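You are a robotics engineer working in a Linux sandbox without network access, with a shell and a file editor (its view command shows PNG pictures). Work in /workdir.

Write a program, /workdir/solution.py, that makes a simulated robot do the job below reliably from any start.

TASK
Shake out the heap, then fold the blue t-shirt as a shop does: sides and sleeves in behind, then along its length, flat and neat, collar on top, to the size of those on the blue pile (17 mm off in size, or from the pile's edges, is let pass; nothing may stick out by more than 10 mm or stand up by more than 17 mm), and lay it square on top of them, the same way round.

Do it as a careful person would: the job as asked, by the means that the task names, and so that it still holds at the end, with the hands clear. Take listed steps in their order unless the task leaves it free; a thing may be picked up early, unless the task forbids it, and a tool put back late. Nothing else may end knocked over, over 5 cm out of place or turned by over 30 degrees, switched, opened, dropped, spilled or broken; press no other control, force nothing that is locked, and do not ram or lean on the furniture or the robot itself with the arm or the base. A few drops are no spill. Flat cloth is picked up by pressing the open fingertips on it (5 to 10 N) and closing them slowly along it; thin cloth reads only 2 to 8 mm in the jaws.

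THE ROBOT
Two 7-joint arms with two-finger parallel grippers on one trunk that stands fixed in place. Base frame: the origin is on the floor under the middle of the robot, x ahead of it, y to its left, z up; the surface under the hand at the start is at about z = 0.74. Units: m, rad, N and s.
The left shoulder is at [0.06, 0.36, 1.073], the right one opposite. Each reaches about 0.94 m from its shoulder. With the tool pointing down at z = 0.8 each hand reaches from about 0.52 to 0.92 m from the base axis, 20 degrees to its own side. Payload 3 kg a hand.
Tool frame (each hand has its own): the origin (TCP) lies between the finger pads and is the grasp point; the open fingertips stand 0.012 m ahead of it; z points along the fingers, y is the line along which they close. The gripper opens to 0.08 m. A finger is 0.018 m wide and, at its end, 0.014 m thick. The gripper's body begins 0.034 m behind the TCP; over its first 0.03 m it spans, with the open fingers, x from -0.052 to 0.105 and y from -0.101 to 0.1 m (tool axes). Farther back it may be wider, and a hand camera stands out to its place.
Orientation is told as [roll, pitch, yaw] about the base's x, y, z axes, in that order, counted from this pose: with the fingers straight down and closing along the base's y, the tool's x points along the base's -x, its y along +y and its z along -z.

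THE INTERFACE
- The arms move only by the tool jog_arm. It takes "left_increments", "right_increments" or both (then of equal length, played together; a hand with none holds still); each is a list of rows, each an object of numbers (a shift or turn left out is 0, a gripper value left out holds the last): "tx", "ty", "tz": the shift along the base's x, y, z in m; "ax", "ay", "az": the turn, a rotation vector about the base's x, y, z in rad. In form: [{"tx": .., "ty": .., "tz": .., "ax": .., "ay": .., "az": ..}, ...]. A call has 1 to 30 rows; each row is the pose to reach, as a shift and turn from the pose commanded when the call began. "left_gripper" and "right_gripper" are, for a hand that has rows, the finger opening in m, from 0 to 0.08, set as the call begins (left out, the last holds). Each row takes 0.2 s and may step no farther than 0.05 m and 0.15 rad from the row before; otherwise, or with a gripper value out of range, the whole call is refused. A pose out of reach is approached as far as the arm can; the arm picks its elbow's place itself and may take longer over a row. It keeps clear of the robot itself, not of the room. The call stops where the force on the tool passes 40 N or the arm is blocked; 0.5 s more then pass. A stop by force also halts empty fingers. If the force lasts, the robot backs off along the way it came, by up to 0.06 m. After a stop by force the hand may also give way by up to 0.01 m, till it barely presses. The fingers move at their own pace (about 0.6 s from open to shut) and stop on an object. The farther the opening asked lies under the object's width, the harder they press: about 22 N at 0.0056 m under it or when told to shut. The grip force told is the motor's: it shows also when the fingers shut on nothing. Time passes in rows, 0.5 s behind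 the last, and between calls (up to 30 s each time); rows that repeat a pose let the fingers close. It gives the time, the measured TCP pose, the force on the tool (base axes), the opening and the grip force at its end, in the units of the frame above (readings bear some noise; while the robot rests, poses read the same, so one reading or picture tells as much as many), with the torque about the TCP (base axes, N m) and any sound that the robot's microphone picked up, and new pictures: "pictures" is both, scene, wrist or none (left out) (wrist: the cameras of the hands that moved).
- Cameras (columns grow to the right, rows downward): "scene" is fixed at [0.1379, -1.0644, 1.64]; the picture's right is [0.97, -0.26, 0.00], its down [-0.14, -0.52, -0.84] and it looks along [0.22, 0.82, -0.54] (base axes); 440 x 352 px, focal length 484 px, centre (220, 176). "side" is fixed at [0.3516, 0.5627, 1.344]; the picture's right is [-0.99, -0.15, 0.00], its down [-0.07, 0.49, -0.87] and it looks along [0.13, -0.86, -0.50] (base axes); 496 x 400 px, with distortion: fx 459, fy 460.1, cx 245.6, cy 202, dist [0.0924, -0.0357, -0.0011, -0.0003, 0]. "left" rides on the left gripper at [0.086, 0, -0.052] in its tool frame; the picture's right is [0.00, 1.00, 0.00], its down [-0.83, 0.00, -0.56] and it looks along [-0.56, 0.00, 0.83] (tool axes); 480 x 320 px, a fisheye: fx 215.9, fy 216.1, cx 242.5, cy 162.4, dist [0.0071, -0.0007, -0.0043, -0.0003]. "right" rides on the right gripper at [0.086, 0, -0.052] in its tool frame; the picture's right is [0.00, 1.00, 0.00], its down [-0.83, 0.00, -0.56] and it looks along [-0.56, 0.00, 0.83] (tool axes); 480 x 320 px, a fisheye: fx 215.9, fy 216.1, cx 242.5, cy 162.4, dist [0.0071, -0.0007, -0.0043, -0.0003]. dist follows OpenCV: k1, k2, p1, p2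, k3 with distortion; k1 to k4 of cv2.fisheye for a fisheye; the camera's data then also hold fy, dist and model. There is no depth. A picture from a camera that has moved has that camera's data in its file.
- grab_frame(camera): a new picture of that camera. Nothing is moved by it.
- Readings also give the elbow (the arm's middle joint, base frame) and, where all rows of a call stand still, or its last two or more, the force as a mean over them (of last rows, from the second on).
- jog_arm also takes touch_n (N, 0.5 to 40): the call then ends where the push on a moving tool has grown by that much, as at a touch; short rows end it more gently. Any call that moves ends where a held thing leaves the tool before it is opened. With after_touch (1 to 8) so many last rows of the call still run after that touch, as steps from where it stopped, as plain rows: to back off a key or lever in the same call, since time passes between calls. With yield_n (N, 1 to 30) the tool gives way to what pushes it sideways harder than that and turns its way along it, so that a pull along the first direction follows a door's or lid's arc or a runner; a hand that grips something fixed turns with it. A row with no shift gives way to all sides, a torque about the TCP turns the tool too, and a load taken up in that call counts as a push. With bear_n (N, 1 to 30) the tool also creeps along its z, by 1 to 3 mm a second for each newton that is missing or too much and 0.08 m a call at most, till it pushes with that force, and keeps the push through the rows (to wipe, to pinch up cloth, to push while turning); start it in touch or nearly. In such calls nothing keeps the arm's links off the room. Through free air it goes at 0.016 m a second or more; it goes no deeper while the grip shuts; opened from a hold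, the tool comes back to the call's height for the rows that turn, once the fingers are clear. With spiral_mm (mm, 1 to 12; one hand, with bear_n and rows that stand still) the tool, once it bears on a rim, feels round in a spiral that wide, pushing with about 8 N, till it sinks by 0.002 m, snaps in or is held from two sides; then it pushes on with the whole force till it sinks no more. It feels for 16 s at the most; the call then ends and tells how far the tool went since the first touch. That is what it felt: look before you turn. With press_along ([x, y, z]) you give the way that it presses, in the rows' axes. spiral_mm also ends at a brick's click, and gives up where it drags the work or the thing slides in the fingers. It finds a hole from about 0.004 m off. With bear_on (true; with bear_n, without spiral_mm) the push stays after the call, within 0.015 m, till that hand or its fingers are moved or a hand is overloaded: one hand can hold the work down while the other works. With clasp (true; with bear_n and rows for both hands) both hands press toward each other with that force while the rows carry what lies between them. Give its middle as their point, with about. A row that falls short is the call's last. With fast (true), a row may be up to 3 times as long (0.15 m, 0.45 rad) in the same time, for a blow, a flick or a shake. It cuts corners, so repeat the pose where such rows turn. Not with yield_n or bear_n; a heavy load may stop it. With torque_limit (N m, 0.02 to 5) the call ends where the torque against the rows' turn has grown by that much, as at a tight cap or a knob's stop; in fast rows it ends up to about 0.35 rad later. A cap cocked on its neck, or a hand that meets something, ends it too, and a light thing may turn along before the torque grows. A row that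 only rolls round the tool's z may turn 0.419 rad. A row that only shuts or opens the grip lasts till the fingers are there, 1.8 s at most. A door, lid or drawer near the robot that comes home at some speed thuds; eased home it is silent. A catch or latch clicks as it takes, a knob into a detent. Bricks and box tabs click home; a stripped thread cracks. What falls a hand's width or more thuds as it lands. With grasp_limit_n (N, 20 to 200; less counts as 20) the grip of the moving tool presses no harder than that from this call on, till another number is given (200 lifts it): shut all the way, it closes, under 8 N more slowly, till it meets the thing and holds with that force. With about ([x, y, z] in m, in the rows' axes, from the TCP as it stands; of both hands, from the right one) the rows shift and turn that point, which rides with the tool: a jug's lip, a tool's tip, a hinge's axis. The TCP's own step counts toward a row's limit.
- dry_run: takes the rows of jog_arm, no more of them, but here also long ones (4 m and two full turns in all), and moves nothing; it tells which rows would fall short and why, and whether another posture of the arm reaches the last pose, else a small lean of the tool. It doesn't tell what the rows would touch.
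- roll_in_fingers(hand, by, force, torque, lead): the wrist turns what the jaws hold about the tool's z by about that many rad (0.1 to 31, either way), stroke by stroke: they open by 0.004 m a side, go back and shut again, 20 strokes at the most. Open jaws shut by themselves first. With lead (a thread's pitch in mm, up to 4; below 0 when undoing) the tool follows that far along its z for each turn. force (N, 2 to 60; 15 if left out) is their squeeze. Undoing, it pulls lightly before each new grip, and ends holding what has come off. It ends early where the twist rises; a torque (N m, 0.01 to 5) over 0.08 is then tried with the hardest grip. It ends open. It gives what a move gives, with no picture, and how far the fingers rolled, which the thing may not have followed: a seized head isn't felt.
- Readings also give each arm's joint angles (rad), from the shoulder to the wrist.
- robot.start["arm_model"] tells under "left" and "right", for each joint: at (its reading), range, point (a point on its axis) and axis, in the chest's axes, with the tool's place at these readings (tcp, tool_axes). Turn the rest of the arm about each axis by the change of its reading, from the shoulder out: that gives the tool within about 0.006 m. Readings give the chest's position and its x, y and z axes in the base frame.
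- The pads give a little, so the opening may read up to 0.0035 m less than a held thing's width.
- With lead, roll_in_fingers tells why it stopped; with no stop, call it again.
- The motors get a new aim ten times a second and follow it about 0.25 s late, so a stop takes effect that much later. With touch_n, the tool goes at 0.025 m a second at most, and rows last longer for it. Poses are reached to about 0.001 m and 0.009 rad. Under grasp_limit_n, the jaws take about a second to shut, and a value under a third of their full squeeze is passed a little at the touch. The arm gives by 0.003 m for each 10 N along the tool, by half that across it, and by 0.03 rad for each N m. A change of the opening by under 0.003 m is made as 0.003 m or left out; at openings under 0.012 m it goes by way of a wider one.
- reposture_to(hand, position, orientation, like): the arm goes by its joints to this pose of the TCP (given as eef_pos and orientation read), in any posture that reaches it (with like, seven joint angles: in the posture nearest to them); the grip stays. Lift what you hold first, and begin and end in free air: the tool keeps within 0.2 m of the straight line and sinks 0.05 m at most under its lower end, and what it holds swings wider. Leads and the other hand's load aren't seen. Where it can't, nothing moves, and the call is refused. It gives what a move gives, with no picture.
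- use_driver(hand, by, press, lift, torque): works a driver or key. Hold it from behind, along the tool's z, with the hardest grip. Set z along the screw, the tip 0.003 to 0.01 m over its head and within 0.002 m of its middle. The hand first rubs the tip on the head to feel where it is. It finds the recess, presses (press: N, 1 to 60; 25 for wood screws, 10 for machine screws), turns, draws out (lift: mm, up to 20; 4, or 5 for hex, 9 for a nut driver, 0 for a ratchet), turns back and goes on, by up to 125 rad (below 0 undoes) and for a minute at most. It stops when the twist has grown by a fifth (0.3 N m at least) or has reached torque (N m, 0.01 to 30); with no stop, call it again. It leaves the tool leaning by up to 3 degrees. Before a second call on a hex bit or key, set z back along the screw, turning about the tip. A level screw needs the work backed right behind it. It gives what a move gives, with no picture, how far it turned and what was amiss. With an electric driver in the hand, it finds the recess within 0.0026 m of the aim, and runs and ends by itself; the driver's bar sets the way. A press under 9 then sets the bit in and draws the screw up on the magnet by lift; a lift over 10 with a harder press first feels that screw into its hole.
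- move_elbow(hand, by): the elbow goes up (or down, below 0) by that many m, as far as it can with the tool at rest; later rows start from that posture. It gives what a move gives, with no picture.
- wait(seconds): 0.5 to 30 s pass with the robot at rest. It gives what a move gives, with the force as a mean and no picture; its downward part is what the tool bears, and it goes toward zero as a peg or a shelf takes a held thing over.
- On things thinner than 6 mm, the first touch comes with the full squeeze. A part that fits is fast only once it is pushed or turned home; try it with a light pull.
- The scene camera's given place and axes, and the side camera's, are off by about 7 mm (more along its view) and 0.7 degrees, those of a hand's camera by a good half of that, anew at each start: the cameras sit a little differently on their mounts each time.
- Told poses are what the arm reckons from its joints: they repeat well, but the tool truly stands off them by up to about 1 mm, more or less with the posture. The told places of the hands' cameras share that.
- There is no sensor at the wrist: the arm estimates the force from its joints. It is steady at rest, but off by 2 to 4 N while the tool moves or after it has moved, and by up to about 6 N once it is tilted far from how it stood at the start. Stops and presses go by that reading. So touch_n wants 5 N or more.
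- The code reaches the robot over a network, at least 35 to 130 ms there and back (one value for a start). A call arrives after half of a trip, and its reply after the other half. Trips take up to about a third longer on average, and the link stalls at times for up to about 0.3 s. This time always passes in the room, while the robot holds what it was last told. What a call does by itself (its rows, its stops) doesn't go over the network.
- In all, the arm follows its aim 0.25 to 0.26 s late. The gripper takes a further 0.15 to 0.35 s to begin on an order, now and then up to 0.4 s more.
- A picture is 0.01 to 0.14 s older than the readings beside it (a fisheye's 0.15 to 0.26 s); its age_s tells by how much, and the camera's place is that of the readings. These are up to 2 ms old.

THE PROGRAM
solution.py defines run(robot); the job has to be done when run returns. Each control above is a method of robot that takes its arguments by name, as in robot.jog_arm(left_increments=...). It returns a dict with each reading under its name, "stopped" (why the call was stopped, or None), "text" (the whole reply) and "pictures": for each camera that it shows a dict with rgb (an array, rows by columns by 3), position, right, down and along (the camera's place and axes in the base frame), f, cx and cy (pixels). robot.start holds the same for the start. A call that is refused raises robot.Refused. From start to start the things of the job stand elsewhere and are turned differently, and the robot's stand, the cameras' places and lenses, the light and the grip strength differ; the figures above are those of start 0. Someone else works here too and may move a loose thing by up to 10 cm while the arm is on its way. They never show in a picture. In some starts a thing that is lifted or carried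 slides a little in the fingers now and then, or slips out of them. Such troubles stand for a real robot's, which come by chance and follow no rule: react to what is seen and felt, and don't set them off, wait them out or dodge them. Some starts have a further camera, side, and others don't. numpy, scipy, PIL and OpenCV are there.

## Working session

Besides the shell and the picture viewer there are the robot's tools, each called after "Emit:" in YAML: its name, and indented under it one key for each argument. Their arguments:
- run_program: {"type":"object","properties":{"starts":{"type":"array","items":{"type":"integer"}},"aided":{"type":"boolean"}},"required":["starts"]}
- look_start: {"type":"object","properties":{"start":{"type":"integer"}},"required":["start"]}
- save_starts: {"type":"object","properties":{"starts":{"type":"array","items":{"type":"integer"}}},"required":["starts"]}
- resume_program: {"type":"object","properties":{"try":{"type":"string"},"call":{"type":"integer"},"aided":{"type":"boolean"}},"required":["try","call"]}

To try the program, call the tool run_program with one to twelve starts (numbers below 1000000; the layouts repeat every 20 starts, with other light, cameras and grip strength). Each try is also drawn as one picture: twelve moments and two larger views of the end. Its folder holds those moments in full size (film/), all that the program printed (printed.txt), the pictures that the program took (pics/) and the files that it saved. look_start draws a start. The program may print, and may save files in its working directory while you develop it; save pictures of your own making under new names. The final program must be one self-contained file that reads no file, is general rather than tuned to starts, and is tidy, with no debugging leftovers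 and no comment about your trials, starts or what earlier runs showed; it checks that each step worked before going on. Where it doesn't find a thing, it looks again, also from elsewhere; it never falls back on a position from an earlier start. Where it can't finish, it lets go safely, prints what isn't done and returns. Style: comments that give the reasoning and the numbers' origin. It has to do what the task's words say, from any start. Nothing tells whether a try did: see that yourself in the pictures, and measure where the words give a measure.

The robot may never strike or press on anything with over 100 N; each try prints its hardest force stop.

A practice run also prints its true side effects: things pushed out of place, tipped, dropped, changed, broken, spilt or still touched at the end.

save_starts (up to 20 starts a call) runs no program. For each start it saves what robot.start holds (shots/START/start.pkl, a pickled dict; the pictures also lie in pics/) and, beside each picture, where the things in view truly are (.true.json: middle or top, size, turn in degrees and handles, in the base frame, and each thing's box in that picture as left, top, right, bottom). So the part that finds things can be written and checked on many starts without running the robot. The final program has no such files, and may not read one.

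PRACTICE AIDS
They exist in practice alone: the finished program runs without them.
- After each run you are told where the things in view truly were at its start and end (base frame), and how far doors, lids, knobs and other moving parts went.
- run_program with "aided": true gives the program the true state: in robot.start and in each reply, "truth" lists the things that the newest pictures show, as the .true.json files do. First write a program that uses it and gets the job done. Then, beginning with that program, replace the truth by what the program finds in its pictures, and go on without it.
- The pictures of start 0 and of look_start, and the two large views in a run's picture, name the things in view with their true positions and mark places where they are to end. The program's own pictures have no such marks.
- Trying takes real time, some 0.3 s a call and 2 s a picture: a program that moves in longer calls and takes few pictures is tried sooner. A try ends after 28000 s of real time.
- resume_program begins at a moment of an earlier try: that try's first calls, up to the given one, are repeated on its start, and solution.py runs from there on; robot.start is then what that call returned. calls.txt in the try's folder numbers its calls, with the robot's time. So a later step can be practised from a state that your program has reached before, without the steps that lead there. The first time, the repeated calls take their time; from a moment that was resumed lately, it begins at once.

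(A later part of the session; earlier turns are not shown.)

```bash
cd /workdir; sed -n 1,420p src/d_job.py
```

```text
# -------------------------------------------------------------------------------------- the job

CLEAR = TABLE + 0.19    # hands pass over the heap (0.13 m) and all other things at this height
FINGERTIP = 0.012       # the fingertips stand this far ahead of the TCP, from the task
DIAGONAL = 0.455        # a cuff and the other cuff, or the far hem corner, held this far apart are not yet taut
NARROW = -0.24          # the splay that keeps the wrists apart when the fingers are 0.15 m from each other
PATIENCE = 1300         # s, time for three tries; after that a poor fold is finished rather than undone


class Job:
    def __init__(self, robot):
        self.arms = Arms(robot)
        self.error = {hand: np.zeros(6) for hand in HANDS}     # of the cameras' mounts
        self.pile = self.table = None
        self.middle = 0.05      # y of the middle of the free stretch of table, till it has been seen
        self.twist = {}         # of each hand that shares the shirt, against the line between them
        self.missed = []        # places on the heap's rim where the jaws came up empty
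        self.laid = None        # the way that the hands went when they last laid the shirt down
        self.covered = False    # whether the shirt may be lying on the pile
        self.faults = []        # what was let pass, for want of time to begin anew

    def require(self, fine, fault):
        if fine:
            return
        if self.arms.state["time"] < PATIENCE:
            raise Setback(fault)
        self.faults.append(fault)

    # -------------------------------------------------------------------------------- looking

    def picture(self, hand):
        return self.arms.call("grab_frame", camera=hand)["pictures"][hand]

    def rise(self, hands=HANDS):
        low = [hand for hand in hands if self.arms.pose(hand)[2] < CLEAR - 0.02]
        if not low:
            return
        try:
            self.arms.dash(self.arms.level(low, CLEAR))
        except Setback:     # one arm is in the other's way, and each has room toward its own side
            self.arms.move({hand: self.arms.level([hand], CLEAR)[hand] + [0, 0.1 * SIDE[hand], 0, 0, 0, 0] for hand in low})

    @staticmethod
    def parked(hand):
        return pose_at((0.45, 0.42 * SIDE[hand]), 1.08)

    def go(self, goals, opening=0.08):
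        """Takes empty hands to poses well over the table, by way of their own sides if they get in each other's way."""
        self.rise(goals)
        try:
            self.arms.dash(goals, opening=opening, rest=1)
        except Setback:
            for hand in goals:
                try:
                    self.arms.dash({hand: np.r_[self.parked(hand)[:3], self.arms.pose(hand)[3:]]})
                except Setback:
                    pass    # the other hand may have to leave first
            for hand in goals:
                self.arms.straighten_elbow(hand, always=True)
            self.arms.dash({hand: self.parked(hand) for hand in goals}, goals, opening=opening, rest=1)

    def find_pile(self):
        """Looks for the emblem on top of the pile, from one place after another."""
        top = self.pile.top if self.pile else TABLE + 0.04      # two folded shirts, till it is measured
        places = [self.pile.emblem + [0.05, 0]] if self.pile else []
        for place in places + [(0.5, -0.33), (0.55, -0.5), (0.5, -0.1), (0.62, -0.3)]:
            self.go({"right": camera_over(place, 1.22), "left": self.parked("left")})
            picture = self.picture("right")
            emblem = View(picture, self.error["right"], top).emblem_near(place, 0.25)
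            if emblem is not None:
                return np.r_[emblem, top], picture
        raise GiveUp("the blue pile was not found")

    def calibrate(self):
        """Finds how the hand cameras truly sit, from the pile's emblem as seen from several sides.

        Their given places are some 4 mm and 0.4 degrees off, which is a third of all that the fold
        may miss by. The error turns with the hand while the emblem stays, so both can be solved for.
        """
        for _ in range(3):
            emblem, picture = self.find_pile()
            pictures = [("right", picture)]
            # Offset from the emblem, height, yaw and tilt: near and far, and from opposite sides.
            for hand, offset, z, yaw, tilt in (
                    ("right", (0.03, 0.0), 1.0, 0.0, 0.2), ("right", (0.15, -0.06), 1.1, 1.5, 0.3),
                    ("right", (0.1, -0.02), 1.0, 2.9, 0.6), ("right", (0.1, -0.02), 1.25, 2.9, 0.35),
                    ("left", (0.0, 0.28), 1.05, 0.0, 0.25), ("left", (0.0, 0.27), 1.03, -1.57, 0.9),
                    ("left", (0.05, 0.25), 1.1, -3.0, 0.4)):
                aside = pose_at((0.45, min(emblem[1] - 0.12, -0.42)), 1.08) if hand == "left" else self.parked("left")
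                if pictures[-1][0] != hand:
                    self.go({OTHER[hand]: aside})
                try:
                    self.go({hand: camera_over(emblem[:2] + offset, z, yaw, tilt)})
                except Setback:
                    pass    # a picture from where the hand got to serves as well
                pictures.append((hand, self.picture(hand)))

            sights = []
            for hand, picture in pictures:
                seen_at = View(picture, np.zeros(6), emblem[2]).emblem_near(emblem[:2], 0.15)
                if seen_at is not None:
                    sights.append((HANDS.index(hand), picture, project(picture, np.r_[seen_at, emblem[2]], np.zeros(6))))

            def misfit(unknowns):
                errors = unknowns[3:].reshape(2, 6)
                pixels = [project(picture, unknowns[:3], errors[index]) - pixel for index, picture, pixel in sights]
                # Each is weighed by its spread: 0.4 px, and 2.5 mm and 0.0045 rad about each axis.
                return np.r_[np.ravel(pixels) / 0.4, np.ravel(errors / np.repeat([0.0025, 0.0045], 3))]
            fit = least_squares(misfit, np.r_[emblem, np.zeros(12)], x_scale=0.003)
            # A worse fit than 2 px means that the pile was moved meanwhile.
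            if len(sights) >= 6 and np.abs(fit.fun[:-12]).max() < 5:
                self.error = dict(zip(HANDS, fit.x[3:].reshape(2, 6)))
                return fit.x[:3]
        raise GiveUp("the hand cameras could not be checked against the pile")

    def measure_pile(self, emblem):
        """From close above, where the top shirt hides the flanks of those beneath."""
        for _ in range(3):
            self.go({"right": camera_over(emblem[:2] + [0.03, 0], 1.08, tilt=0.2), "left": self.parked("left")})
            view = View(self.picture("right"), self.error["right"], emblem[2])
            seen_at = view.emblem_near(emblem[:2], 0.15)
            if seen_at is not None and np.linalg.norm(seen_at - emblem[:2]) < 0.02:
                self.pile = Pile(view, seen_at)
                return
            emblem = self.find_pile()[0] if seen_at is None else np.r_[seen_at, emblem[2]]
        raise Setback("the pile could not be measured")

    @property
    def width(self):
        """Of the folded shirt: midway between the top shirt's and that of the whole pile, which is 0.012 m more."""
        return self.pile.width + 0.005

    @property
    def length(self):
        """Likewise; the whole pile is 0.016 m longer than its top shirt shows."""
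        return self.pile.length + 0.008

    def look(self):
        """Maps the table anew with both cameras, and from more places if the shirt is not all in view."""
        x = min(self.table.edge + 0.24, 0.53) if self.table else 0.5
        views = []
        for tilt, spread in ((0.28, 0.22), (0.6, 0.22), (0.1, 0.36)):
            self.go({hand: camera_over((x, self.middle + spread * SIDE[hand]), 1.22, tilt=tilt) for hand in HANDS})
            for hand in HANDS:
                self.arms.straighten_elbow(hand)
            pictures = {hand: self.picture(hand) for hand in HANDS}
            views += [View(pictures[hand], self.error[hand], TABLE + 0.003) for hand in HANDS]
            if len(views) == 2 and not self.covered:
                emblem = View(pictures["right"], self.error["right"], self.pile.top).emblem_near(self.pile.emblem, 0.13)
                if emblem is not None and np.linalg.norm(emblem - self.pile.emblem) > 0.005:
                    self.measure_pile(np.r_[emblem, self.pile.top])
                if self.table is None:
                    continue    # the first map has to reach the wall
            self.table = Table(views, self.pile, self.table)
            if self.table.whole:
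                break
        if self.table.shirt is None and not self.covered:
            raise Setback("the shirt was not found")

    def site(self):
        """The hem's frame for folding: collar at the table's front edge, where both hands reach all of the shirt."""
        room = [0.095, 0, 0, 0.05, 0, 0, 0]     # a hand needs more at the hem than along a cuff
        corners = np.c_[SHIRT, room + room[-2::-1]]
        between = (SHIRT + np.roll(SHIRT, 1, axis=0)) / 2
        x = self.table.edge + 0.035 + COLLAR_TIP[1]
        places = [Frame((x, y), (-1, 0)) for y in sorted(np.arange(-0.2, 0.2, 0.005), key=abs)]
        return self.table.best_place(places, np.vstack([corners, np.pad(between, ((0, 0), (0, 1)))]))

    # -------------------------------------------------------------------------------- handling

    def pinch_pose(self, hand, xy, yaw, opening, beside=None):
        """A pose with both fingertips on the table at xy, as near to this yaw and to upright as room and reach allow."""
        # The line of closing matters more than the camera's side.
        choices = [(abs(np.sin(turn)) + 0.2 * abs(turn) + abs(pitch), turn, pitch)
                   for turn in np.radians(np.arange(-180, 180, 15)) for pitch in np.arange(-0.48, 0.5, 0.08)]
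        for _, turn, pitch in sorted(choices):
            turned = unwound(hand, xy, yaw + turn)
            pose = pose_at(xy, TABLE + FINGERTIP, turned, pitch * heading(turned))
            if wrist_limited(hand, xy, turned) != turned or not NEAREST < wrist_distance(hand, pose) < FARTHEST:
                continue
            if self.table.has_room_for(pose, opening) and (beside is None or hands_gap(pose, beside) > 0.05):
                return pose
        raise Setback(f"no room for the {hand} hand at the cloth")

    def approach(self, poses, opening):
        """Brings hands over these poses, and an idle one out of their way."""
        goals = {hand: np.r_[pose[:2], CLEAR, pose[3:]] for hand, pose in poses.items()}
        goals.update({hand: self.parked(hand) for hand in HANDS if hand not in poses and not self.arms.holds(hand)})
        self.go(goals, opening)

    def pinch(self, poses, opening, thickness=0.0):
        """Presses the open fingertips on the cloth (7 N, of the task's 5 to 10) and closes them along it."""
        arms = self.arms
        self.approach(poses, opening)
        arms.move({hand: pose + [0, 0, thickness + 0.007, 0, 0, 0] for hand, pose in poses.items()})
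        arms.follow({hand: [arms.pose(hand)] * 4 for hand in poses}, bear_n=7)
        try:
            arms.stay(poses, opening=0, bear_n=7, grasp_limit_n=60)
        except Setback:     # a fingertip has caught on the bare table; the hand has eased off since
            arms.stay(poses, opening=0, grasp_limit_n=60)
        self.check_hold(poses)

    def check_hold(self, hands):
        for hand in hands:
            if not self.arms.holds(hand):
                raise Setback(f"the {hand} hand has no cloth in it")

    def pair_poses(self, left, right):
        """Poses for two corners with the cameras turned outward, so that the shirt will hang square between the jaws."""
        if arms_gap({"left": left, "right": right}) < 0.11:     # the robot keeps its arms about 0.09 m apart
            raise Setback("the arms would have to cross")
        course = bearing(left - right) - QUARTER
        pose = self.pinch_pose("left", left, course - QUARTER, 0.035)
        return {"left": pose, "right": self.pinch_pose("right", right, course + QUARTER, 0.035, beside=pose)}

    def pinch_pair(self, pairs):
        """Takes the first of these (left, right) pairs of corners that the hands can get at; gives its index."""
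        for index, pair in enumerate(pairs):
            try:
                poses = self.pair_poses(*pair)
            except Setback:
                continue
            self.pinch(poses, 0.035)
            self.note_twist()
            return index
        raise Setback("the hands cannot get at two corners of the shirt")

    def shared_hold(self):
        """Where both hands are, as [x, y, z, course, span]; the left hand is on the left of the course."""
        left, right = (self.arms.pose(hand)[:3] for hand in HANDS)
        return np.r_[(left + right) / 2, wrap(bearing(left - right) - QUARTER), np.linalg.norm((left - right)[:2])]

    def note_twist(self):
        course = self.shared_hold()[3]
        self.twist = {hand: self.arms.pose(hand)[3] - course for hand in HANDS}

    def hold_poses(self, hold, splay=0.0):
        """Both hands' poses for a shared hold; splay points their fingers away from each other, or below 0 together."""
        poses = {}
        for hand in HANDS:
            outward = SIDE[hand] * leftward(heading(hold[3]))
            xy = hold[:2] + hold[4] / 2 * outward
            poses[hand] = pose_at(xy, hold[2], wrist_limited(hand, xy, hold[3] + self.twist[hand]), splay * outward)
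        return poses

    def carry(self, *holds, splay=0.0, **options):
        """Moves both hands through shared holds, in legs short enough to keep the span while they turn."""
        waypoints, last = [], self.shared_hold()
        for hold in map(np.asarray, holds):
            legs = int(np.ceil(abs(hold[3] - last[3]) / 0.25 + 1e-9))
            waypoints += [self.hold_poses(last + (hold - last) * (leg + 1) / legs, splay) for leg in range(legs)]
            last = hold
        self.arms.move(*waypoints, **options)
        self.check_hold(HANDS)

    def shake(self, hands):
        up, down = self.arms.shifted(hands, (0, 0, 0)), self.arms.shifted(hands, (0, 0, -0.08))
        self.arms.follow({hand: [down[hand], up[hand]] * 3 + [up[hand]] for hand in hands}, fast=True)
        self.check_hold(hands)

    def stretch(self, most):
        """Draws the hands apart to this span, or till the cloth between them is just straight; gives the span."""
        self.carry(np.r_[self.shared_hold()[:4], most], step=0.01, touch_n=6)
        if self.arms.state["stopped"]:      # at 6 N the knit and the arms have given 0.026 m
            self.carry(self.shared_hold() - [0, 0, 0, 0, 0.026])
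        return self.shared_hold()[4]

    def release(self, hands, onward=(0, 0), lift=0.008):
        """Opens the jaws and strokes the pinched bit flat in the direction onward, then lifts off."""
        self.arms.stay(hands, opening=0.03)
        stroke = [(0.25, lift), (0.6, lift), (1, lift)] if np.any(onward) else []
        self.arms.move(*(self.arms.shifted(hands, np.r_[np.multiply(onward, share), up])
                         for share, up in stroke + [(1, 0.012), (1, 0.03), (1, 0.07)]))

    def let_go(self):
        """Puts down whatever is held, on the free part of the table, and opens the hands."""
        holding = [hand for hand in HANDS if self.arms.holds(hand) and self.arms.pose(hand)[2] > TABLE + 0.06]
        try:
            if holding:
                idle = {hand: self.parked(hand) for hand in HANDS if hand not in holding}
                if idle:
                    self.go(idle)
                here = np.mean([self.arms.pose(hand)[:3] for hand in holding], axis=0)
                shift = np.r_[self.table.edge + 0.22, self.middle, max(here[2], TABLE + 0.4)] - here
                self.arms.move(self.arms.shifted(holding, shift * [0, 0, 1]), self.arms.shifted(holding, shift))
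                self.arms.move(self.arms.level(holding, TABLE + 0.1))
        except Setback:
            pass    # then it is let go where it is
        self.arms.stay(HANDS, opening=0.04)
        self.rise()

    # --------------------------------------------------------------------------- shaking out

    def pinch_rim(self):
        """Takes the shirt by a part that sticks out, where fewest layers lie; gives the hand that has it."""
        shirt = thick_part(self.table.shirt)
        centre, rim = MAP_XY[shirt].mean(axis=0), outline(shirt)
        tips = [farthest(rim, heading(angle)) for angle in np.radians(np.arange(0, 360, 20))]
        for tip in sorted(tips, key=lambda tip: (sum(np.linalg.norm(tip - place) < 0.04 for place in self.missed),
                                                 area(shirt & (np.linalg.norm(MAP_XY - tip, axis=-1) < 0.05)))):
            hand = "left" if tip[1] > centre[1] else "right"
            try:
                pose = self.pinch_pose(hand, just_inside(shirt, tip), bearing(centre - tip), 0.045)
            except Setback:
                continue
            self.missed.append(tip)
            self.pinch({hand: pose}, 0.045)
            self.missed.pop()
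            return hand
        raise Setback("no edge of the shirt can be reached")

    def pinch_off_pile(self):
        """Takes a shirt that lies wholly on the pile by its middle; gives the hand that has it."""
        place = self.pile.origin
        self.pinch({"right": pose_at(place, self.pile.top + FINGERTIP, unwound("right", place, 0))}, 0.045, 0.02)
        self.arms.move(self.arms.level(["right"], TABLE + 0.5))     # straight up, so as not to drag the pile
        return "right"

    def trail(self, hand):
        """Shakes the shirt from one hand and draws it down along the table like a rope, lowest point first."""
        x, side = self.table.edge + 0.2, SIDE[hand]
        start, end = (x, self.middle - 0.17 * side), (x, self.middle + 0.24 * side)
        self.go({OTHER[hand]: pose_at((0.4, -0.52 * side), 1.1)})
        here = self.arms.pose(hand)
        # No point of the shirt is farther than 0.52 m from another.
        self.arms.move({hand: pose_at(here, max(here[2], TABLE + 0.3), here[3])},
                       {hand: pose_at(start, TABLE + 0.55, -side * QUARTER)}, step=0.045, turn=0.14)
        self.shake([hand])
        self.arms.move({hand: pose_at(end, TABLE + 0.13, -side * QUARTER, (0, -0.25 * side))}, step=0.045)
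        self.check_hold([hand])

    def pinch_far_end(self, hand):
        """Takes the end of the trailed shirt that is farthest from the other hand: a hem corner or a cuff."""
        holder = self.arms.pose(OTHER[hand])
        for x in (holder[0] + 0.04, holder[0] + 0.12):
            self.go({hand: camera_over((x, self.middle + 0.18 * SIDE[hand]), 1.15)})
            shirt = shirt_in([View(self.picture(hand), self.error[hand], TABLE + 0.005)], self.pile)
            if shirt is not None:
                rim = outline(shirt)
                rim = rim[SIDE[hand] * (rim[:, 1] - holder[1]) > 0.12]
                if len(rim):
                    tip = rim[np.argmax(np.linalg.norm(rim - holder[:2], axis=1))]
                    pose = self.pinch_pose(hand, just_inside(shirt, tip), bearing(holder[:2] - tip), 0.045, holder)
                    return self.pinch({hand: pose}, 0.045)
        raise Setback("the end of the trailed shirt was not found")

    def hang(self, span):
        """Lifts the shirt in both hands and shakes it, so high that it would swing over all things if one lost it."""
        hold = self.shared_hold()
        low = np.r_[hold[:2], max(hold[2], TABLE + 0.1), hold[3], min(hold[4], span)]
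        half = np.r_[(hold[:2] + [self.table.edge + 0.14, self.middle]) / 2, TABLE + 0.27, hold[3] / 3, low[4]]
        self.carry(low, half, np.r_[self.table.edge + 0.12, self.middle, TABLE + 0.6, 0, low[4]], step=0.045)
        self.shake(HANDS)

    def lay(self, end, span, length, swerve=0.0):
        """Draws the hanging shirt down along a 45 degree slope, so that this length of it lies flat behind the hands.

        The hands finish at the frame end, heading along it; with a swerve they come in on a curve.
        The last 0.04 m are level, which pulls out any slack. Low as they then are, the hands may
        have to splay to keep their cameras over other things.
        """
        course = bearing(end.along)
        for height, splay in itertools.product((0.022, 0.032, 0.045, 0.065), (0, 0.15, 0.3, 0.45)):
            holds = [np.r_[end.at(0, v), TABLE + height, course, span] for v in (-0.04, 0)]
            if all(self.table.has_room_for(within_reach(hand, pose), 0.03)
                   for hold in holds for hand, pose in self.hold_poses(hold, splay).items()):
                break
        legs = 5 if swerve else 1
        for leg in range(legs):
            run = (length - height) / legs
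            turned = course + swerve * ((leg + 1) / legs) ** 1.5
            xy = holds[0][:2] - run * heading((turned + holds[0][3]) / 2)
            holds.insert(0, np.r_[xy, holds[0][2] + run, turned, span])
        self.carry(holds[0], splay=splay, rest=2)
        self.carry(*holds[1:], splay=splay, step=0.03)
        self.release(HANDS, 0.02 * end.along, lift=0.004)
        self.laid = end.along

    def shake_out(self):
        """From any tangle to the shirt laid out double along its diagonal.

        The lowest point of a hanging shirt is a hem corner or a cuff, and hung from that, the
        lowest is the cuff or corner opposite.
        """
        hand = self.pinch_off_pile() if self.table.shirt is None else self.pinch_rim()
        for turn in range(5):
            self.trail(hand)
            self.covered = False
            hand = OTHER[hand]
            self.pinch_far_end(hand)
            self.note_twist()
            if turn > 0:
                self.hang(0.33)
                span = self.stretch(DIAGONAL)
                if span > 0.4 or turn == 4:     # no nearer pair of corners spans that much
                    break
            self.arms.stay([OTHER[hand]], opening=0.06)
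            self.arms.move(self.arms.shifted([OTHER[hand]], (0, -0.05 * SIDE[hand], 0.05)))
        self.shake(HANDS)
        # Either end may be the cuff; the other cuff then lies 0.31 m behind the line, off its middle.
        shape = [(side * u, v, room) for side in (1, -1)
                 for u, v, room in ((0.25, 0, 0.06), (0.11, -0.31, 0.07), (0.2, -0.15, 0))]
        places = [Frame((self.table.edge + x, self.middle + y), heading(course))
                  for course in (0, 0.2, -0.2, 0.4, -0.4, 0.55, -0.55) for x in (0.36, 0.38, 0.4, 0.34)
                  for y in np.arange(-0.08, 0.08, 0.01)]
        self.lay(self.table.best_place(places, shape), span, 0.31)

    def lay_by_corners(self):
        """Hangs the doubled shirt by two neighbouring corners, which opens it, and lays it down again."""
        pairs = loose_corner_pairs(self.table.shirt, self.laid)
        self.pinch_pair([ordered for pair in pairs for ordered in (pair, pair[::-1])])
        self.hang(0.40)
        span = self.stretch(DIAGONAL)
        # By the hem or by one side it hangs at full length, by the cuffs only as far as they are from the hem.
        self.lay(Frame((min(self.table.edge + 0.43, 0.72), self.middle), (1, 0)), span, 0.34 if span > 0.4 else 0.38)

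    def face_up(self):
        return area(self.table.white & morph(self.table.shirt, cv2.MORPH_ERODE, 0.016)) > 0.0003
```

```bash
cd /workdir; sed -n '421,$p' src/d_job.py
```

```text
    def lay_by_hem(self, left, right):
        """Hangs the shirt by its hem corners and lays it on the folding site, if it can face down.

        The corner in the left hand decides which face ends on top. Where the arms would have to
        cross for that, the hem is first laid pointing away from the robot, midway between the arms,
        so that either hand can take either corner.
        """
        pair = [just_inside(self.table.shirt, corner) for corner in ((left, right) if self.face_up() else (right, left))]
        faces_down = self.pinch_pair([pair, pair[::-1]]) == 0
        self.hang(0.29)
        span = self.stretch(0.302)      # the hem's width, less what lies beyond the fingers
        if faces_down:
            self.lay(Frame(self.site().origin - [0.015, 0], (1, 0)), span, 0.41)
        else:
            side = 1 if self.middle > 0 else -1
            end = Frame((min(self.table.edge + 0.27, 0.57), self.middle - 0.14 * side), heading(-1.7 * side))
            self.lay(end, span, 0.38, swerve=1.1 * side)

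    def flaws(self, frame, misfit):
        """What keeps the open shirt from being folded where and as it lies."""
        shirt, site = self.table.shirt, self.site()
        checks = {
            "it is face up": self.face_up(),
            "it is off the site": np.linalg.norm(frame.at(0, 0.2) - site.at(0, 0.2)) > 0.05 or frame.along @ site.along < 0.98,
            "it is not flat": np.percentile(np.abs(misfit), 90) > 0.008 or np.abs(misfit).max() > 0.02,
            # A sleeve that is turned under so far that it no longer shows would reach past the fold line.
            "a sleeve is turned in": min(sleeve_reach(shirt, frame, side) for side in (1, -1)) < 0.172}
        return [flaw for flaw, present in checks.items() if present]

    def spread_out(self):
        """Works on the shirt till it lies open and face down on the folding site; gives its frame there."""
        hangs, setbacks = 0, 0
        for step in range(16):
            try:
                self.look()
                self.middle = self.site().origin[1]
                shaken = self.laid is not None
                hem = find_hem(self.table.shirt) if shaken else None
                if hem:
                    frame, misfit = settle(self.table.shirt, hem[0], firm_edges({}))
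                    if not self.flaws(frame, misfit):
                        return frame
                hangs += 1
                # A doubled shirt covers 0.06 m^2 at least, a heap less than half of that.
                tangled = not shaken or area(self.table.shirt) < 0.05 or (step == 0 and not hem)
                if tangled or setbacks > 1 or hangs > (7 if hem else 3):
                    self.shake_out()
                    hangs = 0
                elif hem:
                    self.lay_by_hem(*hem[1:])
                else:
                    self.lay_by_corners()
                setbacks = 0
            except Setback:
                setbacks += 1
                self.let_go()
        raise GiveUp("the shirt could not be spread out")

    # ------------------------------------------------------------------------------- folding

    def track(self, frame, folds):
        """Looks again, and gives the frame of the partly folded shirt as it lies now."""
        self.look()
        frame, misfit = settle(self.table.shirt, frame, firm_edges(folds))
        if np.median(np.abs(misfit)) > 0.008:
            raise Setback("the shirt no longer lies as it was folded")
        return frame

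    def arc(self, ends):
        """Takes pinched cloth over to the poses ends, on half an ellipse: low, so that the rest stays lying."""
        angles = np.linspace(0, np.pi, 17)[1:]
        paths = {}
        for hand, end in ends.items():
            start = self.arms.pose(hand)
            rise = 0.3 * np.linalg.norm((end - start)[:2])
            paths[hand] = [start + (end - start) * (1 - np.cos(angle)) / 2 + [0, 0, rise * np.sin(angle), 0, 0, 0]
                           for angle in angles]
        self.arms.follow(paths)
        self.check_hold(ends)

    @staticmethod
    def hand_for(frame, side):
        return "left" if side * frame.across[1] > 0 else "right"

    def open_sleeve(self, frame, side):
        """Sweeps outward just over a sleeve, which unrolls its end if that has curled over onto it."""
        hand, start = self.hand_for(frame, side), frame.at(side * 0.12, 0.325)
        course = unit(side * frame.across - 0.45 * frame.along)     # square to the line that a sleeve curls along
        for length in (0.11, 0.09, 0.07):
            try:    # the room is checked 0.015 m farther out, for the cloth that the fingers push along
                pose = self.pinch_pose(hand, start + (length + 0.015) * course, bearing(-course), 0.025)
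            except Setback:
                continue
            begin, end = (np.r_[start + run * course, pose[2] + 0.008, pose[3:]] for run in (0, length))
            self.approach({hand: begin}, 0.025)
            self.arms.move({hand: begin})
            self.arms.move({hand: end}, {hand: end + [0, 0, 0.04, 0, 0, 0]}, step=0.015)
            return

    def fold_over(self, frame, tip, line, pull, height):
        """Takes a tip of the cloth to its mirror image in the line at u = line, plus a pull toward the collar.

        A ridge that is pinched up across the fold is too stiff to turn over. So where the hand has
        no room to close square to the fold, within 37 degrees, it takes the cloth farther in.
        """
        side = np.sign(frame.local(tip)[0])
        hand, inward, yaw = self.hand_for(frame, side), -side * frame.across, bearing(-frame.along)
        poses = []
        for radius in np.arange(0.028, 0.125, 0.012):
            with suppress(Setback):
                poses.append(self.pinch_pose(hand, just_inside(self.table.shirt, tip, radius), yaw, 0.03))
        if not poses:
            raise Setback("no room for a hand at the shirt's side")
        pose = min(poses, key=lambda pose: max(abs(np.sin(pose[3] - yaw)), 0.6))
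        self.pinch({hand: pose}, 0.03)
        end = pose[:2] + 2 * (abs(frame.local(pose[:2])[0]) - line) * inward + pull * frame.along
        self.arc({hand: pose_at(end, TABLE + height, pose[3])})
        self.release([hand], 0.015 * inward)

    def draw_in(self, frame, side, v, reach, excess):
        """Draws a flap farther in under the shut fingertips; its fold follows by 0.7 of their way."""
        hand, arms = self.hand_for(frame, side), self.arms
        pose = self.pinch_pose(hand, frame.at(side * (reach - 0.03), np.clip(v, 0.05, 0.35)), bearing(-frame.along), 0)
        self.approach({hand: pose}, 0)
        arms.move({hand: pose + [0, 0, 0.013, 0, 0, 0]})
        arms.follow({hand: [arms.pose(hand)] * 4}, bear_n=5)
        way = -side * frame.across * min(excess / 0.7, 0.035)
        arms.move(arms.shifted([hand], np.r_[way, 0]), step=0.007, rest=1, bear_n=5)
        arms.move(arms.shifted([hand], (0, 0, 0.07)))

    def fold_side(self, frame, side, folds):
        """Folds in one side, by its hem corner and then by its sleeve; gives the shirt's frame after that.

        The pinch takes up cloth, which brings a fold 0.005 to 0.02 m inside the line that the hand
        is mirrored in. Some of that is left so at the hem, which then hides under the collar half.
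        At the sleeve it is better to end too wide, since a fold can be drawn in but not out.
        Pulling the sleeve toward the collar keeps the side seam taut, and so the fold straight.
        """
        outward, goal, height = side * frame.across, self.width / 2, 0.033
        if folds:   # the second fold makes up for what the first has missed by, and ends on top of its sleeve
            goal -= np.clip(np.median(folds[-side][COLLAR_HALF]) - goal, -0.01, 0.01)
            height += 0.01
        folds[side] = None
        self.fold_over(frame, farthest(outline(self.table.shirt), outward - frame.along), goal + 0.006, 0.01, 0.028)
        frame = self.track(frame, folds)
        rim = outline(self.table.shirt)
        cuff = farthest(rim[frame.local(rim)[1] > 0.27], outward + 0.3 * frame.along)
        self.fold_over(frame, cuff, goal + 0.012, 0.018, height)
        for trims_left in range(3, -1, -1):
            frame = self.track(frame, folds)
            reach = flank(self.table.shirt, frame, side, STATIONS)
            if reach.max() < goal + 0.007 or not trims_left:
                break
            self.draw_in(frame, side, STATIONS[reach.argmax()], reach.max(), reach.max() - goal - 0.002)
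        folds[side] = reach
        return frame

    def fold_sides(self, frame):
        """Folds both sides onto the back; gives the frame of the strip's middle line, and its width."""
        for side in (1, -1):
            if sleeve_reach(self.table.shirt, frame, side) < CUFF_TIP[0] - 0.015:
                self.open_sleeve(frame, side)
                frame = self.track(frame, {})
        folds = {}
        for side in (1, -1):
            frame = self.fold_side(frame, side, folds)
        axis, flanks = strip_axis(self.table.shirt, frame)
        width = np.median(flanks.sum(axis=0)[COLLAR_HALF])
        self.require(abs(width - self.width) < 0.014, "the shirt is not folded to the pile's width")
        self.require(flanks.max() < width / 2 + 0.012, "a side of the shirt is not folded straight")
        return axis, width

    def pinch_across(self, middle, course, width, thickness):
        """Takes the folded shirt with both hands near its two sides, the jaws closing along its length."""
        self.twist = {hand: -SIDE[hand] * QUARTER for hand in HANDS}
        span = max(width - 0.032, 0.15)     # any nearer, and the wrists would meet
        self.pinch(self.hold_poses(np.r_[middle, TABLE + FINGERTIP, course, span], -0.1), 0.04, thickness)
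        return span

    def fold_length(self, frame, width):
        """Takes the strip by the shoulders and lays its collar half over the hem half."""
        course = bearing(-frame.along)
        span = self.pinch_across(frame.at(0, 0.385), course, width, 0.005)
        self.arc(self.hold_poses(np.r_[frame.at(0, 0.028), TABLE + 0.04, course, span], NARROW))
        self.release(HANDS, -0.02 * frame.along)

    # ------------------------------------------------------------------------------ stacking

    def inspect_packet(self, frame):
        """Checks the folded shirt; gives the frame at the middle of its fold, pointing to the collar, and its width."""
        self.look()
        rim = outline(self.table.shirt)
        u, v = frame.local(rim)
        edge = (np.abs(u) < 0.065) & (v > 0.12)
        if not edge.any() or v.max() > 0.26:
            raise Setback("the shirt is not folded along its length")
        slope, offset = np.polyfit(u[edge], v[edge], 1)
        fold = Frame(frame.at(0, offset), slope * frame.across - frame.along)
        left, right = (flank(self.table.shirt, fold, side, (0.03, 0.05, 0.07)).mean() for side in (1, -1))
        fold = Frame(fold.at((left - right) / 2, 0), fold.along)

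        if not self.face_up():
            raise Setback("the folded shirt does not show its front")
        u, v = fold.local(rim)
        self.require(abs(v.max() - self.length) < 0.02, "the shirt is not folded to the pile's length")
        self.require(np.ptp(u) < self.width + 0.035, "something sticks out of the folded shirt")
        return fold, left + right

    def emblem_on_pile(self, height):
        """A view by the right hand's camera at this height over the pile, and the emblem in it or None."""
        view = View(self.picture("right"), self.error["right"], self.pile.top + height)
        return view, view.emblem_near(self.pile.emblem, 0.13)

    def stack(self, fold, width):
        """Lifts the packet by its fold, so that both halves hang straight, and lays it on the pile collar first."""
        self.measure_pile(np.r_[self.pile.emblem, self.pile.top])
        span = self.pinch_across(fold.at(0, 0.017), bearing(fold.along), width, 0.007)
        start = self.shared_hold()
        self.carry(*(start + np.r_[0.17 * (1 - np.cos(angle)) * fold.along, 0.3 * np.sin(angle), 0, 0]
                     for angle in np.linspace(0, QUARTER, 8)[1:]), splay=NARROW, step=0.03)

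        def hold(v, height):    # the pile's ridges stand 0.006 m over its emblem
            return np.r_[self.pile.at(0, v), self.pile.top + 0.006 + height, bearing(self.pile.along), span]
        self.covered, self.laid = True, None
        self.carry(hold(0.135, 0.28), hold(0.135, 0.24), splay=NARROW, step=0.03, rest=4)
        emblem = self.emblem_on_pile(0)[1]
        if emblem is not None and np.linalg.norm(emblem - self.pile.emblem) > 0.012:
            self.covered = False
            raise Setback("the pile has been moved")
        # The collar, 0.22 m under the hands, lands a little beyond its place and is drawn back to it,
        # which leaves no slack. The fold comes to lie 0.02 m behind the fingers.
        self.carry(hold(0.02 - self.length / 2, 0.03), splay=NARROW, step=0.02)
        self.release(HANDS)

    def inspect_stack(self):
        """Checks from above that the shirt lies on the pile like the one under it."""
        pile = self.pile
        self.go({"right": camera_over(pile.origin, 1.12, tilt=0.2), "left": self.parked("left")})
        view, emblem = self.emblem_on_pile(0.02)
        self.require(emblem is not None and np.linalg.norm(emblem - pile.emblem) < 0.035,
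                     "the shirt does not lie on the pile with its front in place")
        cloth = blobs(view.cloth & (np.linalg.norm(MAP_XY - pile.origin, axis=-1) < 0.22), 0)
        u, v = pile.local(outline(cloth[0])) if cloth else (np.inf, np.inf)
        self.require(max(np.max(np.abs(u)) - self.width / 2, np.max(np.abs(v)) - self.length / 2) < 0.02,
                     "the shirt stands out over the pile's edge")

    def do(self):
        """Any step that goes wrong leaves the shirt on the table, and the job begins anew from there."""
        self.measure_pile(self.calibrate())
        for _ in range(5):
            try:
                frame, width = self.fold_sides(self.spread_out())
                self.fold_length(frame, width)
                self.stack(*self.inspect_packet(frame))
                return self.inspect_stack()
            except Setback as setback:
                print(f"Beginning anew: {setback}.")
                self.faults.clear()
                self.let_go()
        raise GiveUp("no fold came out right")


def run(robot):
    job = Job(robot)
    try:
        job.do()
        print("Not fully done: " + "; ".join(job.faults) + "." if job.faults else "The shirt lies folded on the pile.")
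    except (Setback, GiveUp) as reason:
        print(f"Not done: the shirt is not folded on the pile, because {reason}.")
        with suppress(Setback):
            job.let_go()
    with suppress(Setback):
        job.go({hand: job.parked(hand) for hand in HANDS})
```

```bash
cd /workdir; cat dev/hook.py; echo ------; cat dev/x3.py; echo ------; cat dev/resume.py; echo -----; cat dev/x6.py; echo -----; cat dev/xbuild.sh; cat dev/build.sh; echo ----; cat dev/state.py; echo ----; cat dev/t_pair.py; ls; ls tries 2>/dev/null | tail -20
```

```text
# ---- development logging (not part of the final program)
import time as _time, json as _json
_LOG = open('log.txt', 'w'); _T0 = _time.time(); _N = [0]
def log(*a): print(*a, file=_LOG, flush=True)
_call = Arms.call
def _logged(self, name, **kw):
    try: res = _call(self, name, **kw)
    except Setback as e:
        _N[0] += 1; log(f'[{_N[0]}] REFUSED', e); raise
    _N[0] += 1; s = self.state
    import sys
    f = sys._getframe(1); chain = []
    while f is not None and len(chain) < 8:
        if f.f_code.co_name not in ('follow', 'move', 'dash', 'stay', 'run', '<module>', '<dictcomp>', 'wrapper'): chain.append(f.f_code.co_name)
        if f.f_code.co_name == 'run': break
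        f = f.f_back
    if name == 'grab_frame': log(f"[{_N[0]}] snap {kw['camera']} {'<'.join(chain[:3])}")
    else:
        log(f"[{_N[0]}] {'<'.join(chain[:3])} {name if name != 'jog_arm' else ''} t={s['time']} real={_time.time()-_T0:.0f}", *[f"{h[0].upper()}{np.round(self.pose(h), 3).tolist()} w={s[h+'_width']} F={s[h+'_contact_force']}" for h in HANDS if h + '_increments' in kw or kw.get('hand') == h], 'STOP ' + str(res['stopped']) if res.get('stopped') else '')
        extra = [l for l in res['text'].split('\n') if l and not l.startswith(('time', 'left_', 'right_', 'chest', 'pictures', 'truth', 'left joints', 'right joints', 'stops so'))]
        if extra: log('      TEXT', extra)
        log('      Q', s['left_joint angles'], s['right_joint angles'])
    t = res.get('truth')
    if t and name == 'grab_frame':
        for o in (t['things'] if isinstance(t, dict) else t):
            if 't-shirt' in o['name']: log('   TRUTH', _json.dumps({k: v for k, v in o.items() if k != 'box'}))
    return res
Arms.call = _logged
def overlay(job, tag='', pts=()):
    try:
        T = job.table; V = T._views
        near = np.argmin([np.abs(MAP_XY[..., 1] - v.eye[1]) + 9 * ~v.seen + 1e-3 * i for i, v in enumerate(V)], axis=0)
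        im = np.clip(np.take_along_axis(np.stack([v.colour for v in V]), near[None, ..., None], 0)[0], 0, 255).astype(np.uint8)[..., ::-1].copy()
        np.savez_compressed('map_%03d.npz' % _N[0], im=im, shirt=T.shirt if T.shirt is not None else T.things & False, things=T.things, white=T.white, edge=T.edge, middle=job.middle)
    except Exception as e: log('overlay failed', e)
_tinit = Table.__init__
def _tinit2(self, views, *a): self._views = views; _tinit(self, views, *a)
Table.__init__ = _tinit2
class OutOfTime(Exception): pass
_LIMIT = [3000]
def mm(a): return np.round(1000 * np.asarray(a, float)).astype(int).tolist()
def _wrap(name):
    f = getattr(Job, name)
    def wrapper(self, *a, **k):
        if name in ('shake_out', 'lay_by_corners', 'lay_by_hem') and _time.time() - _T0 > _LIMIT[0]: raise OutOfTime
        if name not in ('look', 'flaws', 'track', 'stretch', 'inspect_packet', 'fold_over', 'require', 'emblem_on_pile'): log(f'>>> {name} at call {_N[0]} t={self.arms.state["time"]}', *([a[1], mm(a[2:])] if name == 'draw_in' else []))
        try: r = f(self, *a, **k)
        except Setback as e:
            log(f'!!! {name} at call {_N[0]}: {e}'); raise
        if name == 'look': overlay(self); log(f'=== look at call {_N[0]} area={0 if self.table.shirt is None else area(self.table.shirt):.4f}')
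        if name == 'calibrate': log('    ERROR', _json.dumps({h: e.round(5).tolist() for h, e in self.error.items()}))
        if name == 'fold_sides': log('    STRIP', mm(r[0].origin), 'width', mm(r[1]), mm(strip_axis(self.table.shirt, r[0])[1].sum(0)))
        if name == 'fold_over': log('    OVER line', mm(a[2]), 'yaw off', round(float(np.degrees(wrap(self.arms.pose(self.hand_for(a[0], np.sign(a[0].local(a[1])[0])))[3] - bearing(-a[0].along))))))
        if name == 'stretch': log(f'    -> span {r:.3f}')
        if name == 'measure_pile': log('    PILE', _json.dumps({k: np.round(v, 4).tolist() for k, v in vars(self.pile).items()}))
        if name == 'flaws': log('    -> flaws', r, mm([np.percentile(abs(a[1]), 90), abs(a[1]).max()]), mm([flank(self.table.shirt, a[0], s, np.arange(0.29, 0.37, 0.02)).max() for s in (1, -1)]))
        if name in ('track', 'spread_out'):
            log('    FRAME', _N[0], mm(r.origin), round(np.degrees(wrap(bearing(r.along) - np.pi)), 1), list(a[1]) if a else '')
            for s in (1, -1): log('    FLANK', s, mm(flank(self.table.shirt, r, s, np.arange(0.01, 0.41, 0.03))))
        if name == 'require' and not a[0]: log('!!! fault', a[1])
        if name == 'emblem_on_pile':
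            log('    EMBLEM', a[0], None if r[1] is None else mm(self.pile.local(r[1])), mm(self.pile.local(self.pile.emblem)))
            if a[0]:
                u, v = self.pile.local(outline(blobs(r[0].cloth & (np.linalg.norm(MAP_XY - self.pile.origin, axis=-1) < 0.22), 0)[0])); log('    ONPILE', mm([u.min(), u.max(), v.min(), v.max()]))
        if name == 'inspect_packet':
            u, v = r[0].local(outline(self.table.shirt)); log('    PACKET', mm([u.min(), u.max(), v.min(), v.max()]))
        if name == 'inspect_packet': log('    FOLD', mm(r[0].origin), round(np.degrees(bearing(r[0].along)), 1), 'width', mm(r[1]), 'at v', mm(a[0].local(r[0].origin)))
        return r
    setattr(Job, name, wrapper)
for _n in 'look flaws track stretch measure_pile calibrate shake_out spread_out lay_by_corners lay_by_hem let_go fold_sides fold_side fold_length inspect_packet require emblem_on_pile inspect_stack stack open_sleeve draw_in fold_over'.split():
    if hasattr(Job, _n): _wrap(_n)
------

def views(job, tag):
    p = job.pile; log('VIEWS', tag, _N[0])
    job.picture('right')
    job.go({'right': pose_at((0.45, -0.5), 1.1)})
    job.go({'left': camera_over(p.origin + [0.0, 0.33], 0.93, -QUARTER, 1.25)}); job.picture('left')
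    job.go({'left': job.parked('left')})

PATIENCE = 0
def run(robot):
    job = Job(robot)
    try:
        job.do(); views(job, 'laid')
    except OutOfTime: log('!!! out of time')
    except (Setback, GiveUp) as e: log('!!! gave up', e)
------

def resumed(robot, key):
    """A Job as it was in an earlier try (development only)."""
    S = _STATES[str(key)]; job = Job(robot)
    job.error = {h: np.array(v) for h, v in S['error'].items()}; job.middle = S['middle']
    job.pile = Pile.__new__(Pile); job.pile.__dict__.update({k: (np.array(v) if isinstance(v, list) else v) for k, v in S['pile'].items()})
    return job
def open_frame(job):
    job.look(); hem = find_hem(job.table.shirt)
    frame, _ = settle(job.table.shirt, hem[0], firm_edges({}))
    return job.track(frame, {})
def views(job, tag):
    p = job.pile; log('VIEWS', tag, _N[0])
    job.go({'right': camera_over(p.origin + [0.02, 0], 1.1, tilt=0.2), 'left': job.parked('left')}); job.picture('right')
    job.go({'right': pose_at((0.45, -0.5), 1.1)})
    job.go({'left': camera_over(p.origin + [0.0, 0.33], 0.93, -QUARTER, 1.25)}); job.picture('left')
    job.go({'left': job.parked('left')})
-----

def run(robot):
    key = {19: 3, 29: 6, 25: 8}[round(robot.start['time'] / 10)]
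    job = resumed(robot, key)
    frame = open_frame(job)
    try: frame, width = job.fold_sides(frame)
    except Setback:
        frame, f = strip_axis(job.table.shirt, frame); width = np.median(f.sum(0)[STATIONS > 0.22])
    job.fold_length(frame, width)
    job.go({'left': camera_over(frame.at(0, 0.12), 1.05, tilt=0.2), 'right': job.parked('right')}); job.picture('left')
    job.stack(frame)
    views(job, 'laid')
-----
#!/bin/bash
cd /workdir; (echo -n "_STATES = "; cat dev/states.json; echo) > /tmp/states.py; dev/build.sh /tmp/states.py dev/resume.py "$@"
#!/bin/bash
cd /workdir; cat src/*.py > /tmp/core.py; cat src/*.py dev/hook.py "$@" > solution.py; python3 -m pyflakes solution.py 2>/dev/null | head
----
# state.py RUN start... : calibration and pile of earlier tries, for resumed experiments -> dev/states.py
import sys,glob,json,re; sys.path[:0]=['/tmp','/workdir/dev']
from dv import *
import os
S=json.load(open('/workdir/dev/states.json')) if os.path.exists('/workdir/dev/states.json') else {}
run=sys.argv[1]
for s in sys.argv[2:]:
    d=f'/workdir/runs/{run}_start{s}'
    fs=[f for f in sorted(glob.glob(d+'/pics/*.png')) if not os.path.basename(f).startswith('000')]
    it=iter(fs)
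    class R: start={}
    job=Job(R); job.go=lambda *a,**k:None; job.picture=lambda hand: load(next(it))
    e=job.calibrate(); job.measure_pile(e)
    m=np.load(sorted(glob.glob(d+'/map_*.npz'))[-1])
    S[s]=dict(error={h:job.error[h].round(5).tolist() for h in HANDS},pile={k:np.round(v,5).tolist() for k,v in vars(job.pile).items()},middle=float(m['middle']))
    print(s,S[s])
json.dump(S,open('/workdir/dev/states.json','w'))
----
import sys,glob,re,time; sys.path[:0]=['/tmp','/workdir/dev']
from dv import *
from numpy import array
def job_for(f):
    d=np.load(f); run=os.path.dirname(f)
    P=None
    for l in open(run+'/log.txt'):
        if "-> {'origin'" in l and 'width' in l: P=eval(l.split('->')[1]); break
        if 'PILE' in l: P=json.loads(l.split('PILE')[1]); break
    pile=Pile.__new__(Pile); vars(pile).update({k:np.array(v) if isinstance(v,list) else v for k,v in P.items()})
    T=Table.__new__(Table); T.things=d['things']; T.edge=float(d['edge']); T.wall=T.edge+0.64; T.shirt=d['shirt']; T.white=d['white']
    on=polygon_mask(pile.corners(0.016)); beyond=(MAP_XY[...,0]<T.edge+0.01)|(MAP_XY[...,0]>T.wall-0.02)
    T.height=np.select([MAP_XY[...,0]>T.wall-0.015,grown(T.things,0.006),on],[1.0,T.THING,pile.top-TABLE+0.004],0.0)
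    T.hand_room=clearance(T.height>=T.THING); T.cloth_room=clearance(T.things|beyond|on)
    J=Job.__new__(Job); J.table=T; J.pile=pile; J.middle=float(d['middle']); return J
if __name__=='__main__':
  for f in sorted(glob.glob('/workdir/runs/%s_start*/map_*.npz'%sys.argv[1])):
    J=job_for(f); m=J.table.shirt
    if area(m)<0.05: continue
    hem=find_hem(m); t=time.time()
    if hem: pair=[just_inside(m,c) for c in hem[1:]]; pairs=[pair,pair[::-1]]
    else: pairs=[o for p in loose_corner_pairs(m) for o in (p,p[::-1])]
    out=[]
    for p in pairs:
        try: q=J.pair_poses(*p); c=bearing(p[0]-p[1])-QUARTER; out.append('ok'+str([(round(np.degrees(wrap(q[h][3]-c+SIDE[h]*QUARTER))),round(float(np.linalg.norm(q[h][4:])),2)) for h in HANDS]))
        except Setback as e: out.append(str(e)[:20])
    print(f.split('start')[1][:-4],'hem' if hem else 'tips',out,'%.1f'%(time.time()-t))
dev
pics
runs
shots
solution.py
src
start0
view
```

```bash
cd /workdir; cat dev/sum.sh; echo ----; cat dev/seq.py; echo ----; cat dev/show6.py; echo; echo ----; cat dev/ed.py; echo ----; cat dev/dv.py; ls dev; nproc; free -g
```

```text
#!/bin/bash
r=$1; shift
for s in "$@"; do echo -n "s$s: "; grep -E '^(>>>|!!!|    -> )' /workdir/runs/${r}_start$s/log.txt | grep -vE 'calibrate|measure_pile|spread_out|let_go' | sed -e 's/at call //' -e 's/ t=.*//' -e "s/'it is //g; s/'//g; s/lay_by_//; s/a sleeve is turned in/sleeve/; s/off the site/off/" | cut -c1-90 | tr '\n' '|' | sed -e 's/>>> //g' -e 's/  */ /g' -e 's/ -> //g'; grep -oE 't=[0-9.]+ real=[0-9]+' /workdir/runs/${r}_start$s/log.txt | tail -1; done
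----
# seq.py width run_start:call,call,... : maps (no overlay) at these calls, one row each
import sys,glob; sys.path[:0]=['/tmp','/workdir/dev']
from dv import *
w=int(sys.argv[1]); rows=[]
for a in sys.argv[2:]:
    d,sel=a.split(':'); fs=sorted(glob.glob(f'/workdir/runs/{d}/map_*.npz')); num=lambda f:int(f[-7:-4])
    if '-' in sel: lo,hi=map(int,sel.split('-')); fs=[f for f in fs if lo<=num(f)<=hi]
    else: fs=[f for f in fs if str(num(f)) in sel.split(',')]
    ims=[]
    for f in fs:
        z=np.load(f); e=float(z['edge']); m=float(z['middle'])
        r0,r1=(int((x-MAP_ORIGIN[0])/CELL) for x in (e-0.02,e+0.6)); c0,c1=(int((y-MAP_ORIGIN[1])/CELL) for y in (m-0.31,m+0.31))
        im=cv2.resize((255*(z['im'][r0:r1,c0:c1][::-1,::-1]/255)**0.85).astype(np.uint8),(w,w),interpolation=cv2.INTER_CUBIC); cv2.putText(im,f'{d[-7:]} {num(f)}',(2,12),0,0.45,(0,0,0),1); ims.append(im)
    rows.append(ims)
n=max(map(len,rows)); cv2.imwrite('/workdir/view/m.png',np.vstack([np.hstack(r+[np.zeros((w,w,3),np.uint8)]*(n-len(r))) for r in rows]))
----
import sys; sys.path[:0]=['/tmp','/workdir/dev']
from onpile import *
import re
rows=[]
for d in sys.argv[1:]:
    d='/workdir/runs/'+d; E,fr,P=info(d); L=open(d+'/log.txt').read()
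    fs=sorted(glob.glob(d+'/pics/*.png')); maps=sorted(glob.glob(d+'/map_*.npz'))
    num=lambda f:int(f[-7:-4])
    n0=int(re.findall(r'>>> fold_side at call (\d+)',L)[-2]); n=int(re.findall(r'>>> fold_length at call (\d+)',L)[-1])
    o=np.array(eval(re.findall(r'STRIP (\[[^]]*\])',L)[-1]))/1000
    def crop(f,x0,x1,w):
        im=np.load(f)['im']; r0,r1=(int((x-MAP_ORIGIN[0])/CELL) for x in (x0,x1)); c0,c1=(int((y-MAP_ORIGIN[1])/CELL) for y in (o[1]-w,o[1]+w))
        im=im[r0:r1,c0:c1][::-1,::-1]; return cv2.resize(im,(int(400*im.shape[1]/im.shape[0]),400),interpolation=cv2.INTER_CUBIC)
    a=crop([f for f in maps if num(f)<=n0][-1],o[0]-0.46,o[0]+0.04,0.26)
    b=crop([f for f in maps if num(f)<=n][-1],o[0]-0.46,o[0]+0.04,0.14)
    c=crop([f for f in maps if num(f)>n][0],o[0]-0.25,o[0]+0.07,0.16)
    rows.append(cv2.resize(np.hstack([a,b,c,top(d,fs[-2]),side(fs[-1])]),(2000,392)))
im=np.vstack(rows); cv2.imwrite('/workdir/view/m.png',im)

----
def sub(path, old, new):
    s=open(path).read(); assert s.count(old)==1,(path,old[:60],s.count(old)); open(path,'w').write(s.replace(old,new))
def between(path, a, b, new):
    s=open(path).read(); i=s.index(a); j=s.index(b,i) if b else len(s); open(path,'w').write(s[:i]+new+s[j:])
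A='/workdir/src/a_arms.py'; B='/workdir/src/b_eyes.py'; C='/workdir/src/c_shape.py'; D='/workdir/src/d_job.py'; H='/workdir/dev/hook.py'
----
import sys,glob,json,os,pickle; sys.path[:0]=['/tmp','/workdir/dev']
from core import *; from vis import load; from mont import mont
def truth(d,name):
    T={}
    for l in open(d+'/log.txt'):
        if 'TRUTH' in l:
            o=json.loads(l.split('TRUTH')[1])
            if o['name']==name and (name=='blue t-shirt' or o['centre'][2]>0.765): T=o
    return T
class Pic:
    def __init__(s,colour,xr,yr,k=2):
        s.xr,s.yr,s.k=xr,yr,k
        i0,j0=np.round((np.array([xr[0],yr[0]])-MAP_ORIGIN)/CELL).astype(int); i1,j1=np.round((np.array([xr[1],yr[1]])-MAP_ORIGIN)/CELL).astype(int)
        i0=max(i0,0); j0=max(j0,0); i1=min(i1,colour.shape[0]-1); j1=min(j1,colour.shape[1]-1)
        s.top=MAP_ORIGIN+CELL*np.array([i1,j1])
        im=np.clip(colour[i0:i1+1,j0:j1+1][::-1,::-1,::-1],0,255).astype(np.uint8)
        s.im=cv2.resize(im,None,fx=k,fy=k,interpolation=cv2.INTER_CUBIC)
    def px(s,P): return (((s.top-np.atleast_2d(P)[:,:2])/CELL+0.5)*s.k-0.5)[:,::-1]
    def poly(s,P,c,closed=True): cv2.polylines(s.im,[np.round(s.px(P)*16).astype(np.int32)],closed,c,1,cv2.LINE_AA,4); return s
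    def dot(s,P,c,r=3):
        for p in s.px(P): cv2.circle(s.im,tuple(np.round(p).astype(int)),r,c,-1)
        return s
    def mask(s,m,c):
        for q in cv2.findContours(m.astype(np.uint8),cv2.RETR_LIST,cv2.CHAIN_APPROX_NONE)[0]: s.poly(MAP_ORIGIN+CELL*q[:,0,::-1],c)
        return s
    def text(s,t,y=12): cv2.putText(s.im,t,(2,y),0,0.45,(0,255,255),1); return s
def box(t):
    V=heading(np.radians(t['yaw']+90)); U=leftward(V); c=np.array(t['centre'][:2])
    return [c+a*U*t['size'][0]/2+b*V*t['size'][1]/2 for a,b in ((1,1),(1,-1),(-1,-1),(-1,1))]
build.sh
dv.py
e1.py
e10.py
e11.py
e12.py
e13.py
e14.py
e15.py
e2.py
e3.py
e4.py
e5.py
e6.py
e7.py
e8.py
e9.py
ed.py
fake.py
hook.py
kin.py
last.py
lg.sh
lib0.py
lib1.py
maps.py
mont.py
onpile.py
resume.py
seq.py
sh.sh
show.py
show6.py
state.py
states.json
sum.sh
t_cal.py
t_corners.py
t_maps.py
t_pair.py
t_pile.py
t_sleeve.py
t_tab.py
t_zoom.py
vis.py
x1.py
x2.py
x3.py
x4.py
x5.py
x6.py
xbuild.sh
2
               total        used        free      shared  buff/cache   available
Mem:               3           0           3           0           0           3
Swap:              0           0           0
```

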